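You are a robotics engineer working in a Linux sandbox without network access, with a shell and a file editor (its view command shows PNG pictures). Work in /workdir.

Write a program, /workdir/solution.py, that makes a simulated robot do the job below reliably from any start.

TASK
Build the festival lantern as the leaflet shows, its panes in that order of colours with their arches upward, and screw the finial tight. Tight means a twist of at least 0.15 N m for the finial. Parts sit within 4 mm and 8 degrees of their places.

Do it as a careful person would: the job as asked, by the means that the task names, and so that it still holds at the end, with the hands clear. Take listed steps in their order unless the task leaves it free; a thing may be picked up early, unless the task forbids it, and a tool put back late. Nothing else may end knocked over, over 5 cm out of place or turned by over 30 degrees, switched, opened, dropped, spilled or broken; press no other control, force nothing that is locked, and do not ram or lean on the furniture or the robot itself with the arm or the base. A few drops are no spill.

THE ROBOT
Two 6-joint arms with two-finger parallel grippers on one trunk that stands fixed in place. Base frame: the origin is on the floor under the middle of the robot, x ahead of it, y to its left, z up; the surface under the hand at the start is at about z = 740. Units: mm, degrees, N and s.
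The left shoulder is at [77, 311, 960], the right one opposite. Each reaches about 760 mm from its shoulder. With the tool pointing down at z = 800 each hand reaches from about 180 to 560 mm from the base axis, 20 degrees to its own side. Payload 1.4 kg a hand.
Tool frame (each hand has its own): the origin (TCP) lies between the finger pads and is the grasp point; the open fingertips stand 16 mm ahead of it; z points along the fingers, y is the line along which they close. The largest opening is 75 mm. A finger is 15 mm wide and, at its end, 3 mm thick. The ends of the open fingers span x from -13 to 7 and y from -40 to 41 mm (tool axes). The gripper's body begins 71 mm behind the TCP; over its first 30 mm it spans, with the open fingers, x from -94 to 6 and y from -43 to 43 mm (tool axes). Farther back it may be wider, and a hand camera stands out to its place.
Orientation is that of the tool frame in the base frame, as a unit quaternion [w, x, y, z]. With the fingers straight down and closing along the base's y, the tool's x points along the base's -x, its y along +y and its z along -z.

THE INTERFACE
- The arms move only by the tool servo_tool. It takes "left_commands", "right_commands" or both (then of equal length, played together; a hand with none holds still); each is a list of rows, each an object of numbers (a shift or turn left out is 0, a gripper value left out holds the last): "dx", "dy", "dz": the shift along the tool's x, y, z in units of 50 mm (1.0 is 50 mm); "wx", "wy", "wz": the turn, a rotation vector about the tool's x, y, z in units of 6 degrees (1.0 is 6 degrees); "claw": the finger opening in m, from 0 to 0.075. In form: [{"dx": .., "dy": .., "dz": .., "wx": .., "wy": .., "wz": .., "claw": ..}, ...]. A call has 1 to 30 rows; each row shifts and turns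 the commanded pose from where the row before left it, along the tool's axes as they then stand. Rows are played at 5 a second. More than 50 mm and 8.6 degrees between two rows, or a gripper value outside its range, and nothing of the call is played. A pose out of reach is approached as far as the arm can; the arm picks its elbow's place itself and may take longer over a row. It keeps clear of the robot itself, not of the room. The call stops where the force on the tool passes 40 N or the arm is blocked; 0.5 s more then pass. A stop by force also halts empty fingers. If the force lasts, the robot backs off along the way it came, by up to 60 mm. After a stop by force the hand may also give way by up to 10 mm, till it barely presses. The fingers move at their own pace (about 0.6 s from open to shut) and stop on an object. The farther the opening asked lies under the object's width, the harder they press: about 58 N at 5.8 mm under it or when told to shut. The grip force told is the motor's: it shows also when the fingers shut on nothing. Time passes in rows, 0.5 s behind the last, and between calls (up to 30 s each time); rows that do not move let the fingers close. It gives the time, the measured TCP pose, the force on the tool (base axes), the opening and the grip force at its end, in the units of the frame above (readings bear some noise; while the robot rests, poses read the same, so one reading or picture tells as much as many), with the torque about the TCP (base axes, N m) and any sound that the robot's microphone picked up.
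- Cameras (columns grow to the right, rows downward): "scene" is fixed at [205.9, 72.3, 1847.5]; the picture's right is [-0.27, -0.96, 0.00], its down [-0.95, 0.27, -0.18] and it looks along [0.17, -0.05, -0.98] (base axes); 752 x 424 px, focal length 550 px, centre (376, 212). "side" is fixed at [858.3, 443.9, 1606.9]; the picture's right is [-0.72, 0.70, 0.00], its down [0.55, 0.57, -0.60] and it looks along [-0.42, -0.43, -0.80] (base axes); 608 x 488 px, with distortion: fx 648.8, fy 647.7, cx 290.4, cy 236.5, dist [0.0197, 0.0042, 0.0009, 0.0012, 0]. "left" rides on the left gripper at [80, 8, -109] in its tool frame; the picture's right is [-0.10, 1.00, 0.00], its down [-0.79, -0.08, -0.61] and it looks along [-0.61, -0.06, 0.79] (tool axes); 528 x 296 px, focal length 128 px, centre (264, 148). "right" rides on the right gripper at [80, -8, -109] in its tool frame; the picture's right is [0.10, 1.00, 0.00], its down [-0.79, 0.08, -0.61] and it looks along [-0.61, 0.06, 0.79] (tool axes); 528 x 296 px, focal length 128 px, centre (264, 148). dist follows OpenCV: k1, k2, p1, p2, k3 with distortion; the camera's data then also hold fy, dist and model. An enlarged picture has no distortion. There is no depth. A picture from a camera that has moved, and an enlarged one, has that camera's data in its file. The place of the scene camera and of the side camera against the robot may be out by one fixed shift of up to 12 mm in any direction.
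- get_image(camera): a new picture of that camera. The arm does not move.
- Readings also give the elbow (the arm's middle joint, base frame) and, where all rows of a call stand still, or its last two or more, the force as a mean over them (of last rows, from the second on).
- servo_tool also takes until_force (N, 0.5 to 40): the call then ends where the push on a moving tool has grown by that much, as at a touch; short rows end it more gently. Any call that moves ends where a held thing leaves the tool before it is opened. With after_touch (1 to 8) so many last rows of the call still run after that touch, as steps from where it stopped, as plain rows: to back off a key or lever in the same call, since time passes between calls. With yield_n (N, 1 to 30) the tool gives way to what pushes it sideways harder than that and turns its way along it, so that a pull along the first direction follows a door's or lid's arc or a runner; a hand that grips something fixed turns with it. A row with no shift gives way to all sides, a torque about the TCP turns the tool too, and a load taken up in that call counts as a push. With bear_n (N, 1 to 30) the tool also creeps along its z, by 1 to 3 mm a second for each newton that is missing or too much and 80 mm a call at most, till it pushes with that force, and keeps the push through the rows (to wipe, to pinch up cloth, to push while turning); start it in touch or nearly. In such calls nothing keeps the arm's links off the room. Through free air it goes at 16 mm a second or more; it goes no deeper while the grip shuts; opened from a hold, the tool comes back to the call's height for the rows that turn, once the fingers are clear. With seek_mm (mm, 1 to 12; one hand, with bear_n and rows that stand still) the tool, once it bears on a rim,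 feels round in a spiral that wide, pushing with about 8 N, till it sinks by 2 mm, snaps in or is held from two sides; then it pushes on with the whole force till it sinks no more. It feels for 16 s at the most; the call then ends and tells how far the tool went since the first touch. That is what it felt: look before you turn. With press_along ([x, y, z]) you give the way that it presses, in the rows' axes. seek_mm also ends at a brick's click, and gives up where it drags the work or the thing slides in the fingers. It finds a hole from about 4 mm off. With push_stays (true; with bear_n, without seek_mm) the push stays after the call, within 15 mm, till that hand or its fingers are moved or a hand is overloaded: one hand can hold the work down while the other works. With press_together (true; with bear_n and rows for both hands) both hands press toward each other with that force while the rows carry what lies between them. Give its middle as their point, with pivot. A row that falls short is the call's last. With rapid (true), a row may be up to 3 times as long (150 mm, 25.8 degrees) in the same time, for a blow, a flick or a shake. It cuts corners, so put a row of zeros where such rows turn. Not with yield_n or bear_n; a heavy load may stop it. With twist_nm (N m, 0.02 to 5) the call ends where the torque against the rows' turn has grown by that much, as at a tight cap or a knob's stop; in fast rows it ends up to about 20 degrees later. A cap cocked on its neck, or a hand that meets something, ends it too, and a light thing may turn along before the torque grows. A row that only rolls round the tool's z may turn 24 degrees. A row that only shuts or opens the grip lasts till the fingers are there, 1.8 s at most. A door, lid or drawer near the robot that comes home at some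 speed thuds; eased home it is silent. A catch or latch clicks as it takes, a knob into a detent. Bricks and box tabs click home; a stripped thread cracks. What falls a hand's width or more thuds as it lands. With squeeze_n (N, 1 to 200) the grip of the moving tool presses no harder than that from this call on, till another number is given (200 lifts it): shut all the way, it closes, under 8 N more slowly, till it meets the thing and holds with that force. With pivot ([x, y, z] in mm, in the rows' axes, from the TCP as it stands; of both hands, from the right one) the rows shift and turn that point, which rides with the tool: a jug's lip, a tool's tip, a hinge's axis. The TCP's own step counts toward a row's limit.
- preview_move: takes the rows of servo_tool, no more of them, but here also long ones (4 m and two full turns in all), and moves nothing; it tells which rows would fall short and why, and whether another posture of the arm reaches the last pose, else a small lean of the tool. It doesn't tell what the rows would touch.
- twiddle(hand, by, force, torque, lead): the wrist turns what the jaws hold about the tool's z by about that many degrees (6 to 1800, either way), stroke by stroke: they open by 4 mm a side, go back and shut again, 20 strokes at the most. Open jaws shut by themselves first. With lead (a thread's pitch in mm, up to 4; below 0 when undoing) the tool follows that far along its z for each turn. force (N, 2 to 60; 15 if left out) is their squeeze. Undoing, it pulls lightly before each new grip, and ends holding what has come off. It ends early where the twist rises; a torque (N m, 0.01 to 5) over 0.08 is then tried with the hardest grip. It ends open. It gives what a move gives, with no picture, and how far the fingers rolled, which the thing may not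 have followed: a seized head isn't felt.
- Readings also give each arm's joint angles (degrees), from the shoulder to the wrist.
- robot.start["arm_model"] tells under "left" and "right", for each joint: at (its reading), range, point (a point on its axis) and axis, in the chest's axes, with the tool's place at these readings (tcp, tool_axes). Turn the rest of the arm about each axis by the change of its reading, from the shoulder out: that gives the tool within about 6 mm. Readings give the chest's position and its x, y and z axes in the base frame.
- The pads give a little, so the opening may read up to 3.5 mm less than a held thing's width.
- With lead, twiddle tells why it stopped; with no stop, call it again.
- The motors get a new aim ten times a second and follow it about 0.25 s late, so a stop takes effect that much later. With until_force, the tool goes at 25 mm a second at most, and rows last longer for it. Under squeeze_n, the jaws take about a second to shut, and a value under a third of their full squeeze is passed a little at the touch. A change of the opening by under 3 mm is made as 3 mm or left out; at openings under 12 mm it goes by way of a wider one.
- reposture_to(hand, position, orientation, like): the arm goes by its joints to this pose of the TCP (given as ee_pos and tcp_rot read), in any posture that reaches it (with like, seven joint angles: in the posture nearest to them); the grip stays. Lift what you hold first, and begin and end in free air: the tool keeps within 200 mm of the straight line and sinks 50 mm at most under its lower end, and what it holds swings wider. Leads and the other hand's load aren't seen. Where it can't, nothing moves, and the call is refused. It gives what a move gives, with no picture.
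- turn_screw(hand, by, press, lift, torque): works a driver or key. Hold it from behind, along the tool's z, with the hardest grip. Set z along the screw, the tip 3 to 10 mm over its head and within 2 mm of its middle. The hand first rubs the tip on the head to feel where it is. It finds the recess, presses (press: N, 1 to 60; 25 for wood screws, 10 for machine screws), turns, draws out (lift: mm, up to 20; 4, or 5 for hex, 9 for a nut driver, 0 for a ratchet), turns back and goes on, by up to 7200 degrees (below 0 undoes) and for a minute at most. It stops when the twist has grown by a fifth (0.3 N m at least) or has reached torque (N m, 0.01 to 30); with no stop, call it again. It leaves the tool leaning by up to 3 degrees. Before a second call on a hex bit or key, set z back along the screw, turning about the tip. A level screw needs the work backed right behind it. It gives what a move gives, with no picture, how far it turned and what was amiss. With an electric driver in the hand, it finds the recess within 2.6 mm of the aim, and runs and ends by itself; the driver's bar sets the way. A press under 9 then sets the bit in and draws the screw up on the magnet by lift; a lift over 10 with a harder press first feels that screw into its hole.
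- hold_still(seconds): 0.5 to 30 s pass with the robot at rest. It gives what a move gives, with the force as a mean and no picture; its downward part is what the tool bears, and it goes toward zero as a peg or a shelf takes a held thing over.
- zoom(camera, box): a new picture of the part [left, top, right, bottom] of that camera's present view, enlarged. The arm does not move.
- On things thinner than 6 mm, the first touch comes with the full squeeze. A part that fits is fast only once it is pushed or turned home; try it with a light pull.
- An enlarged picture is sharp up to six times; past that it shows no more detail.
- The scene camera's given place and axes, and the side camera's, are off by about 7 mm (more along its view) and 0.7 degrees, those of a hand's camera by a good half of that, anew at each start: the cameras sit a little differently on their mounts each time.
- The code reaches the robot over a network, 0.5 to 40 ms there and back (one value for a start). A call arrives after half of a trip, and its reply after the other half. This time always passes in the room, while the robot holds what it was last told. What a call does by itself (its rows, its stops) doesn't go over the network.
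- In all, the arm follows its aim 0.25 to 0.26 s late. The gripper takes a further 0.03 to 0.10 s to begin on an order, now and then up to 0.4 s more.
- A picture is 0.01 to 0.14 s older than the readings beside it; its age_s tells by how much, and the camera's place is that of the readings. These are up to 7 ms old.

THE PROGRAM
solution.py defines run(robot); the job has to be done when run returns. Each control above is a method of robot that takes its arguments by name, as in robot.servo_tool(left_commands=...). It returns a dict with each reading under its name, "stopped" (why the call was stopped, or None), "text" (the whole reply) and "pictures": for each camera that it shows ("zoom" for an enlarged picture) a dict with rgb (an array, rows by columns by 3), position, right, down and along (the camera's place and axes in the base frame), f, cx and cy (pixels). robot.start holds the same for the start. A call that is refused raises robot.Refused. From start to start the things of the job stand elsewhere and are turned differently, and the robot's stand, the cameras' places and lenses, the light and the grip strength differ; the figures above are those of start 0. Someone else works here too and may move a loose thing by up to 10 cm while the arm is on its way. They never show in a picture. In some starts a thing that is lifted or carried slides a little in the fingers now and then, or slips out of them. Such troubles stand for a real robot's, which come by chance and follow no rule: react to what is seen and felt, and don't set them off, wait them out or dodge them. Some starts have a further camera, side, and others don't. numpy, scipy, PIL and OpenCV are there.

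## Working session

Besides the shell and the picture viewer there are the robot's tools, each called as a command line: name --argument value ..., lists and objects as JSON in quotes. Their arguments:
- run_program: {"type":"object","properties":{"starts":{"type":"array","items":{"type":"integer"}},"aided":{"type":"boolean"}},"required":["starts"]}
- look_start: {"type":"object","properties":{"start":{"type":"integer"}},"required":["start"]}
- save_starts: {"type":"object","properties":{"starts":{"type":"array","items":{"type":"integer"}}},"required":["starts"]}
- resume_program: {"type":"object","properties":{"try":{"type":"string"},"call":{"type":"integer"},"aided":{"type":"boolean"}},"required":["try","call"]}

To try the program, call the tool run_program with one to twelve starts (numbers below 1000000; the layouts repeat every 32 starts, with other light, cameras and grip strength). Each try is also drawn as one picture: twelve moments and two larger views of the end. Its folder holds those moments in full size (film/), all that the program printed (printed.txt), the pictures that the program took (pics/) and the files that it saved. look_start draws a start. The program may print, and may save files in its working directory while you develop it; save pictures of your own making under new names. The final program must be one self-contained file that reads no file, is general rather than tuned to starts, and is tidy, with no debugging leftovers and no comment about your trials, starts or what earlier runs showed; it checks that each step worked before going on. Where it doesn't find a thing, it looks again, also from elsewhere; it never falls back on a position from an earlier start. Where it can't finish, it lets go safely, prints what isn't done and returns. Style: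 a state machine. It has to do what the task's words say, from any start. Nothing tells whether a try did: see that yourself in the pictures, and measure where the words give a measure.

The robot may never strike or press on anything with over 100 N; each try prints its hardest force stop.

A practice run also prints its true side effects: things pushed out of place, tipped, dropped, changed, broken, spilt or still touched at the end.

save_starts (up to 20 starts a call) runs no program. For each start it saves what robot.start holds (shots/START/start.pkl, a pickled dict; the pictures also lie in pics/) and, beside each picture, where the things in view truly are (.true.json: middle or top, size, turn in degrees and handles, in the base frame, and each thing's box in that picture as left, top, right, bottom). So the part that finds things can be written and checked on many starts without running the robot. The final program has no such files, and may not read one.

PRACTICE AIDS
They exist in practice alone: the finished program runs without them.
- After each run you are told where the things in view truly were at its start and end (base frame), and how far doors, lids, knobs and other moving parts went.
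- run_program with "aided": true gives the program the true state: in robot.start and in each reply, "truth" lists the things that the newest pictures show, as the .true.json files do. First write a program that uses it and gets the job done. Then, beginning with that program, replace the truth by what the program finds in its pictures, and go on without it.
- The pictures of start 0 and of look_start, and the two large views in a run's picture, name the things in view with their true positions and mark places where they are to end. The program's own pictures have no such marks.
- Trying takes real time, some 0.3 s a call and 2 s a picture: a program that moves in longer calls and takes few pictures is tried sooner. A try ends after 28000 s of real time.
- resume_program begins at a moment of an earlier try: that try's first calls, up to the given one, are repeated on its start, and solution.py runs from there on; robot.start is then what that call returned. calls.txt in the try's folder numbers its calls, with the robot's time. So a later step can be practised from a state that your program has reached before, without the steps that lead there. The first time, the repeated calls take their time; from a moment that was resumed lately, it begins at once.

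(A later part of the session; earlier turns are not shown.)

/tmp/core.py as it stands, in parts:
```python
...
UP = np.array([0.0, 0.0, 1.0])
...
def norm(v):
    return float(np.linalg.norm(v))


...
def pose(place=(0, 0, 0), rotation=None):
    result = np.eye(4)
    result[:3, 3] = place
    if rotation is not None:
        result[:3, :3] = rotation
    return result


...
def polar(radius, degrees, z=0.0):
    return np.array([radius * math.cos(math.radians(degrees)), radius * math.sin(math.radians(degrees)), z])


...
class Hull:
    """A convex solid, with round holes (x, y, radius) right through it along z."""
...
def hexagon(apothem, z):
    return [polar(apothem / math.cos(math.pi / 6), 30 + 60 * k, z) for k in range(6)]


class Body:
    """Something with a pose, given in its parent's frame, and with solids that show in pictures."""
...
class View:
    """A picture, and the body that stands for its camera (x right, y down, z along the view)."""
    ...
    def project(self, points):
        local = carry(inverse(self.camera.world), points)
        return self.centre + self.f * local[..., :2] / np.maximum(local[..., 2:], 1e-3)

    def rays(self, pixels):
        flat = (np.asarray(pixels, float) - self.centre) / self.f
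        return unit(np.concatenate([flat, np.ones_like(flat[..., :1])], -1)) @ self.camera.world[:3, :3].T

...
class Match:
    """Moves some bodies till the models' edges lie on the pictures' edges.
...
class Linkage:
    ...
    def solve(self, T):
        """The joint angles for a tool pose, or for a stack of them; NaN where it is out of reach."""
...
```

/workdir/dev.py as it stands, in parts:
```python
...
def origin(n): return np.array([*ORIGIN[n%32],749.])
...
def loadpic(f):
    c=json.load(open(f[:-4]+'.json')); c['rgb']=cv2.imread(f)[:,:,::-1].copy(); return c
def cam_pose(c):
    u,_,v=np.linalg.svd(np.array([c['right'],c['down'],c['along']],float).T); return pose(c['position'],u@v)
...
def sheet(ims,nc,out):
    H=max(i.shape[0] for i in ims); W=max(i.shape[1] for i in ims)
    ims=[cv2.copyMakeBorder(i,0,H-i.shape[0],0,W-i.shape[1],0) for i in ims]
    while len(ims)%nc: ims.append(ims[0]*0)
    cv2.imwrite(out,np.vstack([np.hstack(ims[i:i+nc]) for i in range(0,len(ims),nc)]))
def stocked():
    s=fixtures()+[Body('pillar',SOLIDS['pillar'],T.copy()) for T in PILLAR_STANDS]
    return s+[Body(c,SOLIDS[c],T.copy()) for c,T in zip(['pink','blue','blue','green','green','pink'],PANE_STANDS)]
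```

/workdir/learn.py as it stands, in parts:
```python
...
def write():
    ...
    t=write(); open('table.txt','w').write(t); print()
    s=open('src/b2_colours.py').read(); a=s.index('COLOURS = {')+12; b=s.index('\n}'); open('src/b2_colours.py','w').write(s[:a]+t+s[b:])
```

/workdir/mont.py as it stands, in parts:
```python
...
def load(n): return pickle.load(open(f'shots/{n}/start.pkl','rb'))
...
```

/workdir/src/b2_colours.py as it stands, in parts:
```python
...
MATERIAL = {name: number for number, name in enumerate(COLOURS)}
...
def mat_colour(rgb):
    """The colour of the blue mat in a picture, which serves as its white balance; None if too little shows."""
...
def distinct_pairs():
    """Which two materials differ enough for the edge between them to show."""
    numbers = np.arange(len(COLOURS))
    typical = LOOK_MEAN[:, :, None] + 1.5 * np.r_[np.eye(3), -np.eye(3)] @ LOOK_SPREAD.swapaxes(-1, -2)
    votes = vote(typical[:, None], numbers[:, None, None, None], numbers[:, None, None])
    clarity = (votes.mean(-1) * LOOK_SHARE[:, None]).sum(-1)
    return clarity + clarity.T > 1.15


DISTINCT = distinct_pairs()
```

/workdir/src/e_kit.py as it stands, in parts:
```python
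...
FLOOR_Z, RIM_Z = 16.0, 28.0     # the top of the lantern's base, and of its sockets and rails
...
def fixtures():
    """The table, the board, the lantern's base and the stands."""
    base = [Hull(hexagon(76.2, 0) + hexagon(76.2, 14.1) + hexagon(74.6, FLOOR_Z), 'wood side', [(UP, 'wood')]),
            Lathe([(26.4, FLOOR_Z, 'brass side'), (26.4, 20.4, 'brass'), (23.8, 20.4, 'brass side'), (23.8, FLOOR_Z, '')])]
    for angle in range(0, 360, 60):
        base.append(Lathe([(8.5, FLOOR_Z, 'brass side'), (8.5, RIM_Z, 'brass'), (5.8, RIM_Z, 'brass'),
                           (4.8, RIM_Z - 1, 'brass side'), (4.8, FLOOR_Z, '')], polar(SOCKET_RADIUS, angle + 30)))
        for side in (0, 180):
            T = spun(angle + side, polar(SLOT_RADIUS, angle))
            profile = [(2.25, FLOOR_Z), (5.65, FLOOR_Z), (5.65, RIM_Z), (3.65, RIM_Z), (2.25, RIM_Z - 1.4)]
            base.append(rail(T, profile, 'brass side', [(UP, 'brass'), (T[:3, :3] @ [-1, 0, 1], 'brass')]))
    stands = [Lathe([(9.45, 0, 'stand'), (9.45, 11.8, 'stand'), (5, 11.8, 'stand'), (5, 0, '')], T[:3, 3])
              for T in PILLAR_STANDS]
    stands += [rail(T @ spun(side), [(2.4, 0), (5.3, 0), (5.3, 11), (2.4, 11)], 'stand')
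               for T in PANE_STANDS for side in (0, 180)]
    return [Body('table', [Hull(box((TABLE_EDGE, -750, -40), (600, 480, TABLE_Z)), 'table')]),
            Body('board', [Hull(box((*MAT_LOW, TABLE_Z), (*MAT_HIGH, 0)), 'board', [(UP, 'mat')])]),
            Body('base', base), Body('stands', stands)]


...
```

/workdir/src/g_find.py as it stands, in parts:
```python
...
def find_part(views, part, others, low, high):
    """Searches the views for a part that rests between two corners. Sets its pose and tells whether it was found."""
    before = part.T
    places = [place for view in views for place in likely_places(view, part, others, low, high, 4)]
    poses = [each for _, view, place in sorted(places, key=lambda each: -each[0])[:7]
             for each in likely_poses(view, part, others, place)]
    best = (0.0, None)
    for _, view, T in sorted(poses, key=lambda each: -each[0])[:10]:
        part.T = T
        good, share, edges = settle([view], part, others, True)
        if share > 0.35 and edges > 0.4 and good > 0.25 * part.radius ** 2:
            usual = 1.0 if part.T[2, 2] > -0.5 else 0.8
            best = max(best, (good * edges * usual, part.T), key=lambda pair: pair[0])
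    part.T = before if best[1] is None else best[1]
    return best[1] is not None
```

```bash
cd /workdir && export OMP_NUM_THREADS=1; python3 - <<'E'
s=open('src/e_kit.py').read()
s=s.replace("""    base = [Hull(hexagon(76.2, 0) + hexagon(76.2, 14.1) + hexagon(74.6, FLOOR_Z), 'wood side', [(UP, 'wood')]),""",
"""    tops = [(UP, 'wood')] + [(polar(1, angle, 0.85), 'wood') for angle in range(0, 360, 60)]
    base = [Hull(hexagon(76.2, 0) + hexagon(76.2, 14.1) + hexagon(74.6, FLOOR_Z), 'wood side', tops),""")
open('src/e_kit.py','w').write(s)
s=open('src/b2_colours.py').read()
s=s.replace("clarity + clarity.T > 1.15","clarity + clarity.T > 1.5")
s=s.replace("DISTINCT = distinct_pairs()\n","DISTINCT = distinct_pairs()\nDISTINCT[MATERIAL['table'], MATERIAL['other']] = DISTINCT[MATERIAL['other'], MATERIAL['table']] = False   # it ends anywhere\n")
open('src/b2_colours.py','w').write(s)
s=open('src/g_find.py').read()
s=s.replace("usual = 1.0 if part.T[2, 2] > -0.5 else 0.8","usual = 0.7 if part.name == 'holder' and part.T[2, 2] < 0.8 else 1.0")
open('src/g_find.py','w').write(s)
E
python3 pairs.py | tr '|' '\n' | grep 'wood/'; python3 - <<'E'
from dev import *
n=list(MATERIAL); print([(n[i],n[j]) for i in range(len(n)) for j in range(i) if not DISTINCT[i,j]])
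E
python3 t_find.py | grep -A1 '^38'; python3 t_find.py | grep '^[34]'
```

```text
 wood/wood side cl1.87 n1555 w0.86 bias0.15 mad0.28 
 wood/brass cl2.00 n4619 w0.88 bias-0.06 mad0.20 
 wood/brass side cl1.99 n5109 w0.83 bias0.20 mad0.25 
[('table', 'other'), ('bore', 'wood side'), ('gilt', 'brass'), ('frame', 'gilt'), ('stand', 'board'), ('finger', 'other'), ('bead', 'other')]
38 [1. 4. 0.] [ 1.69  1.09 10.82] [-0.22 -0.15  0.63] [1651.65    0.85] 0.5s
  dome [-0. -0. -0.] t8 0.90/0.97 1.4s; ring [ 0. -0.  1.] t0 1.00/0.94 0.7s; candle [-0.  0.  0.] t1 0.71/0.87 0.8s; holder [ 1. -1.  2.] t16 0.85/0.98 0.6s; bead [-223. -254.   -1.] t8 0.88/1.00 0.6s; finial [-132. -104.   13.] t90 0.93/1.00 0.7s; 
32 [-15.   6.   0.] [-18.69   4.58   3.34] [-0.12  0.9   0.51] [2324.88    0.89] 0.6s
33 [-3. -2.  0.] [-2.76 -1.87 -0.73] [-0.04  0.2   0.03] [2148.96    0.87] 0.6s
34 [21.  8.  0.] [10.25  8.4  22.99] [ 0.38 -0.5   0.15] [2017.01    0.94] 0.5s
35 [-1.  2.  0.] [-0.44  0.75 -3.75] [-0.39 -0.16  0.11] [1517.61    0.88] 0.5s
38 [1. 4. 0.] [ 1.69  1.09 10.82] [-0.22 -0.15  0.63] [1651.65    0.85] 0.5s
39 [-17.   8.   0.] [-17.07   5.55  -5.9 ] [0.21 0.87 0.25] [2153.25    0.87] 0.6s
40 [-9. -4.  0.] [-17.1   -4.83  15.88] [-0.25  0.64 -0.1 ] [2214.25    0.87] 0.6s
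41 [-1.  0.  0.] [ 0.47  2.54 -1.07] [0.52 0.75 0.79] [1787.5     0.87] 0.5s
```

```bash
cd /workdir
python3 - <<'E'
from dev import *
S=pickle.load(open('s006.pkl','rb')); ims=[]
for n in (32,35,38,39):
    for f in('004_scene.png','005_side.png'):
        p=loadpic(f'runs/006_start{n}/pics/'+f); cam=Body('c',T=pose(-origin(n))@cam_pose(p)); v=View(p,cam,mat_colour(p['rgb']))
        Match([v],stocked(),{cam:[15,15,15,1,1,1]},[14,8,5]); im=p['rgb'][:,:,::-1].copy()
        def line(a,b,c): cv2.line(im,tuple(np.round(v.project(np.array(a,float))).astype(int).tolist()),tuple(np.round(v.project(np.array(b,float))).astype(int).tolist()),c,1)
        for z,c in((880,(0,255,0)),(850,(0,0,255))):
            P=np.array([(120,380,z),(120,-380,z),(-100,-380,z),(-100,380,z)])-origin(n)
            for i in range(4): line(P[i],P[i-1],c)
        for y in(-200,0,200): line((160,y,-9),(160+.35*280,y,271),(255,0,255))
        line((160,-200,-9),(160,200,-9),(255,0,255)); line((258,-200,271),(258,200,271),(255,0,255))
        ims.append(cv2.resize(im,None,fx=.75,fy=.75,interpolation=cv2.INTER_AREA))
sheet(ims,4,'v/a.png')
E
```

```text
(no output)
```

View /workdir/v/a.png

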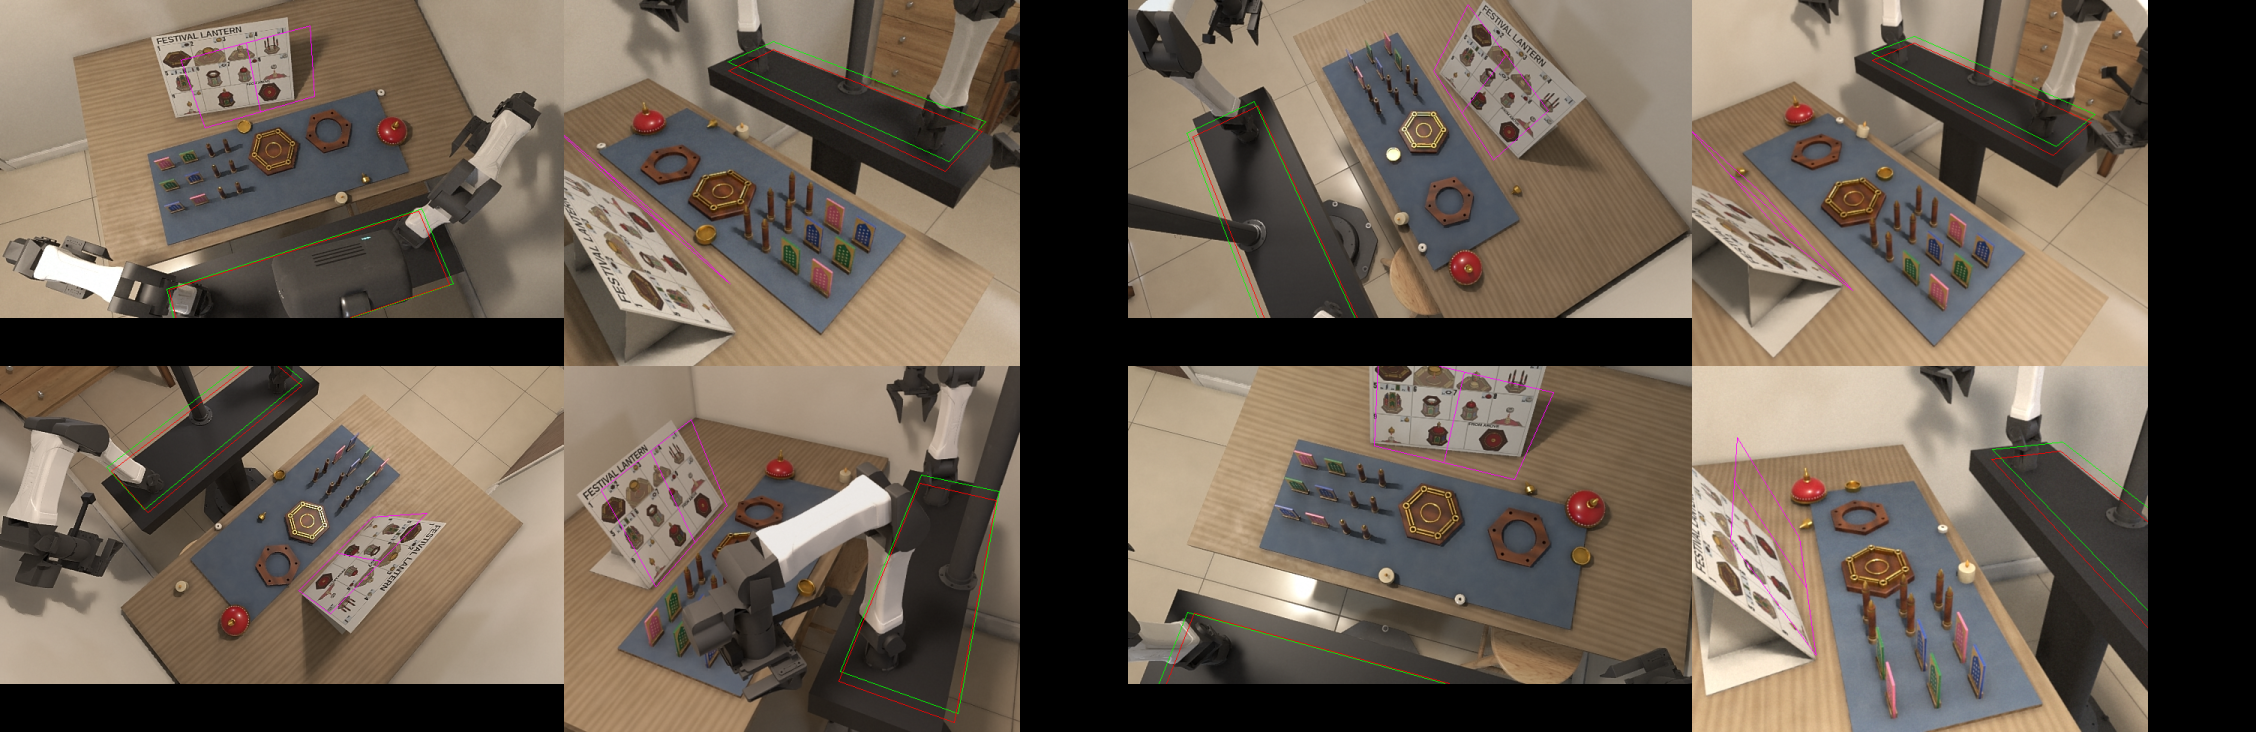

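```bash
cd /workdir && python3 - <<'E'
from dev import *
def ray(n,f,px):
    p=loadpic(f'runs/006_start{n}/pics/'+f); cam=Body('c',T=pose(-origin(n))@cam_pose(p)); v=View(p,cam,mat_colour(p['rgb']))
    Match([v],stocked(),{cam:[15,15,15,1,1,1]},[14,8,5]); return cam.T[:3,3]+origin(n),v.rays(np.array(px,float))
for obs in ([(32,'005_side.png',(193,91)),(39,'005_side.png',(371,120)),(35,'005_side.png',(217,77)),(38,'004_scene.png',(177,211))],
            [(32,'005_side.png',(525,253)),(35,'005_side.png',(485,225)),(35,'004_scene.png',(180,117)),(39,'004_scene.png',(67,300))]):
    A=0;b=0;R=[ray(*o) for o in obs]
    for o,d in R: M=np.eye(3)-np.outer(d,d); A=A+M; b=b+M@o
    P=np.linalg.solve(A,b); print(P,[round(norm(np.cross(P-o,d))) for o,d in R])
E
```

```text
[ 141.05 -449.26  842.06] [4, 17, 6, 24]
[161.66 425.61 854.91] [5, 11, 4, 7]
```

```bash
cd /workdir && ls && wc -l src/*.py
```

```text
G.json
LP.pkl
bundle.py
c006.pkl
c006.py
cams.pkl
col_006.pkl
dev.py
e1.py
e2.py
e3.py
e4.py
errm.py
explib.py
fing.py
fingfit.py
kin.py
kitfit.py
learn.py
matc.py
mont.py
pairs.py
pics
pix.py
rect.py
runs
s006.pkl
shots
solution.py
src
start0
t_find.py
table.txt
tile.py
v
   18 src/a_head.py
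   94 src/b2_colours.py
   96 src/b_geom.py
  145 src/c_solids.py
  181 src/d_vision.py
   78 src/e_kit.py
   56 src/f_linkage.py
  171 src/g_find.py
  839 total
```

```bash
cd /workdir && cat src/a_head.py src/b_geom.py src/c_solids.py
```

```text
"""Builds the festival lantern: holder, candle, pillars, panes, roof ring, dome, bead, finial.

Every part has a small solid model. The models are matched to the edges in the pictures, which
tells where the hands, the board and the parts truly are. A planner picks hand, grip and way for
each part, and a state machine fetches, fits and checks the parts in the leaflet's order.

Lengths are in mm and angles in degrees, unless a name says otherwise. Poses are 4 x 4 matrices.
The world frame is the board's: its origin is on the mat under the middle of the lantern.
"""
import functools
import itertools
import math

import cv2
import numpy as np
from scipy.spatial import ConvexHull
from scipy.spatial.transform import Rotation


# ---------------------------------------------------------------------------- poses

UP = np.array([0.0, 0.0, 1.0])


def unit(v):
    v = np.asarray(v, float)
    return v / (np.linalg.norm(v, axis=-1, keepdims=True) + 1e-12)


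def norm(v):
    return float(np.linalg.norm(v))


def turn(vector):
    """Rotation matrix of a rotation vector in degrees."""
    return cv2.Rodrigues(np.radians(np.asarray(vector, float)))[0]


def turn_vector(matrix):
    return np.degrees(Rotation.from_matrix(matrix).as_rotvec())


def squared(matrix):
    """The rotation matrix nearest to a rounded one."""
    u, _, v = np.linalg.svd(np.asarray(matrix, float))
    return u @ v


def pose(place=(0, 0, 0), rotation=None):
    result = np.eye(4)
    result[:3, 3] = place
    if rotation is not None:
        result[:3, :3] = rotation
    return result


def spun(degrees, place=(0, 0, 0)):
    return pose(place, turn([0, 0, degrees]))


def inverse(T):
    return pose(-T[:3, :3].T @ T[:3, 3], T[:3, :3].T)


def carry(T, points):
    return np.asarray(points, float) @ T[:3, :3].T + T[:3, 3]


def shifted(T, by):
    return pose(T[:3, 3] + by, T[:3, :3])


def from_step(step):
    return pose(step[:3], turn(step[3:]))


def to_step(T):
    return np.r_[T[:3, 3], turn_vector(T[:3, :3])]


def between(A, B, share):
    swing = turn_vector(A[:3, :3].T @ B[:3, :3])
    return pose(A[:3, 3] + share * (B[:3, 3] - A[:3, 3]), A[:3, :3] @ turn(share * swing))


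def apart(A, B):
    """Distance and angle between two poses."""
    step = to_step(inverse(A) @ B)
    return norm(step[:3]), norm(step[3:])


def angle_between(a, b):
    return math.degrees(math.atan2(norm(np.cross(a, b)), float(np.dot(a, b))))


def swing_onto(a, b):
    """The shortest rotation that takes direction a to direction b."""
    axis = np.cross(a, b)
    if norm(axis) < 1e-9:
        axis = np.cross(a, [0.3, 0.5, 0.8])
    return turn(unit(axis) * angle_between(a, b))


def heading(v):
    return math.degrees(math.atan2(v[1], v[0]))


def polar(radius, degrees, z=0.0):
    return np.array([radius * math.cos(math.radians(degrees)), radius * math.sin(math.radians(degrees)), z])


def wrap(degrees, period=360.0):
    return (degrees + period / 2) % period - period / 2


# ---------------------------------------------------------------------------- solids

def spread(counts, first=0.5):
    """For so many samples on each of several curves: each sample's curve and its share of the way along it."""
    i = np.repeat(np.arange(len(counts)), counts)
    return i, (np.arange(len(i)) - (np.cumsum(counts) - counts)[i] + first) / counts[i]


def rings(circles, spacing):
    """Points round level circles, each given as (x, y, z, radius)."""
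    i, share = spread(np.ceil(2 * math.pi * circles[:, 3] / spacing + 0.1).astype(int))
    return circles[i, :3] + circles[i, 3:] * np.c_[np.cos(2 * math.pi * share), np.sin(2 * math.pi * share), 0 * share]


class Lathe:
    """A solid of revolution about z. Each row of the profile is (radius, z, material up to the next row)."""

    def __init__(self, profile, at=(0, 0, 0)):
        self.at = np.array(at, float)
        self.r = np.array([row[0] for row in profile], float)
        self.z = np.array([row[1] for row in profile], float)
        for i in range(1, len(self.z)):
            if abs(self.z[i] - self.z[i - 1]) < 1e-3:
                self.z[i] = self.z[i - 1] + 1e-3
        self.material = np.array([MATERIAL[row[2]] for row in profile[:-1]])
        self.slope = np.diff(self.r) / np.diff(self.z)
        self.middle = self.at + [0, 0, (self.z.min() + self.z.max()) / 2]
        self.reach = math.hypot(self.r.max(), np.ptp(self.z) / 2)
        rims = self.r > 0.2
        self.circles = np.c_[self.at + np.outer(self.z[rims], UP), self.r[rims]]

    def lines(self, eye):
        """The outlines of the side faces as seen from eye."""
        eye = eye - self.at
        far = math.hypot(eye[0], eye[1]) + 1e-9
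        cosine = (self.r[:-1] + self.slope * (eye[2] - self.z[:-1])) / far
        i = np.flatnonzero(np.abs(cosine) < 1)
        half = np.arccos(cosine[i])
        around = math.atan2(eye[1], eye[0]) + np.r_[half, -half]
        i = np.r_[i, i]
        ends = [np.c_[self.r[k] * np.cos(around), self.r[k] * np.sin(around), self.z[k]] for k in (i, i + 1)]
        return np.stack(ends, 1) + self.at

    def skin(self, spacing):
        """Points all over the surface."""
        i, share = spread(np.ceil(np.hypot(np.diff(self.r), np.diff(self.z)) / spacing).astype(int), 0.0)
        r, z = (np.r_[each[i] + share * np.diff(each)[i], each[-1]] for each in (self.r, self.z))
        return rings(np.c_[self.at + np.outer(z, UP), r], spacing)

    def hit(self, eye, rays):
        """Distance and material of the first face that each ray meets."""
        eye = eye - self.at
        start = -rays @ eye
        o = eye + start[:, None] * rays
        dz, oz = rays[:, 2:], o[:, 2:]
        radius = self.r[:-1] + self.slope * (oz - self.z[:-1])
        a = (rays[:, :2] ** 2).sum(1)[:, None] - (self.slope * dz) ** 2
        b = (o[:, :2] * rays[:, :2]).sum(1)[:, None] - radius * self.slope * dz
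        c = (o[:, :2] ** 2).sum(1)[:, None] - radius ** 2
        with np.errstate(invalid='ignore', divide='ignore'):
            root = np.sqrt(b * b - a * c)
            t = np.stack([(-b - root) / a, (-b + root) / a])
            share = (oz + t * dz - self.z[:-1]) / np.diff(self.z)
            t = t + start[:, None]
            t = np.where((share >= 0) & (share <= 1) & (t > 0), t, np.inf).min(0)
        return t.min(1), self.material[t.argmin(1)]


class Hull:
    """A convex solid, with round holes (x, y, radius) right through it along z."""

    def __init__(self, points, material, faces=(), holes=()):
        """faces lists (direction, material) for faces that differ from the rest."""
        points = np.array(points, float)
        hull = ConvexHull(points)
        _, first, face = np.unique(np.round(hull.equations, 4) + 0.0, axis=0, return_index=True, return_inverse=True)
        self.planes = hull.equations[first]
        self.corners = points[hull.vertices]
        self.material = np.full(len(first), MATERIAL[material])
        for direction, name in faces:
            self.material[self.planes[:, :3] @ unit(direction) > 0.99] = MATERIAL[name]
        pairs = {tuple(sorted(np.delete(corners, k)))
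                 for i, corners in enumerate(hull.simplices) for k in range(3)
                 if face[i] != face[hull.neighbors[i, k]]}
        self.edges = points[np.array(sorted(pairs))]
        self.middle = (points.min(0) + points.max(0)) / 2
        self.reach = np.linalg.norm(points - self.middle, axis=1).max()
        self.holes = holes
        self.circles = np.array([[x, y, z, r] for x, y, r in holes
                                 for z in (points[:, 2].min(), points[:, 2].max())]).reshape(-1, 4)

    def lines(self, eye):
        return self.edges

    def skin(self, spacing):
        """Points along all edges."""
        along = self.edges[:, 1] - self.edges[:, 0]
        i, share = spread(np.ceil(np.linalg.norm(along, axis=1) / spacing).astype(int), 0.0)
        return np.r_[self.corners, self.edges[i, 0] + share[:, None] * along[i], rings(self.circles, spacing)]

    def hit(self, eye, rays):
        towards = rays @ self.planes[:, :3].T
        with np.errstate(invalid='ignore', divide='ignore'):
            t = -(self.planes[:, :3] @ eye + self.planes[:, 3]) / towards
        entries = np.where(towards < 0, t, -np.inf)
        enter, leave = entries.max(1), np.where(towards > 0, t, np.inf).min(1)
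        material = self.material[entries.argmax(1)]
        for x, y, r in self.holes:
            o = eye[:2] - [x, y]
            a, b = (rays[:, :2] ** 2).sum(1) + 1e-12, rays[:, :2] @ o
            root = np.sqrt(np.maximum(b * b - a * (o @ o - r * r), 0))
            inside = (enter > (-b - root) / a) & (enter < (-b + root) / a)
            enter = np.where(inside, (-b + root) / a, enter)
            material = np.where(inside, MATERIAL['bore' if r < 10 else 'wood side'], material)
        return np.where((enter < leave) & (enter > 0), enter, np.inf), material


def box(low, high):
    return np.array(list(itertools.product(*zip(low, high))), float)


def hexagon(apothem, z):
    return [polar(apothem / math.cos(math.pi / 6), 30 + 60 * k, z) for k in range(6)]


class Body:
    """Something with a pose, given in its parent's frame, and with solids that show in pictures."""

    def __init__(self, name, solids=(), T=None, parent=None):
        self.name, self.solids, self.parent = name, list(solids), parent
        self.T = np.eye(4) if T is None else T

    @property
    def world(self):
        return self.T if self.parent is None else self.parent.world @ self.T

    def rides_on(self, other):
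        return self is other or (self.parent is not None and self.parent.rides_on(other))

    def attach(self, parent):
        world = self.world
        self.parent = parent
        self.T = world if parent is None else inverse(parent.world) @ world
```

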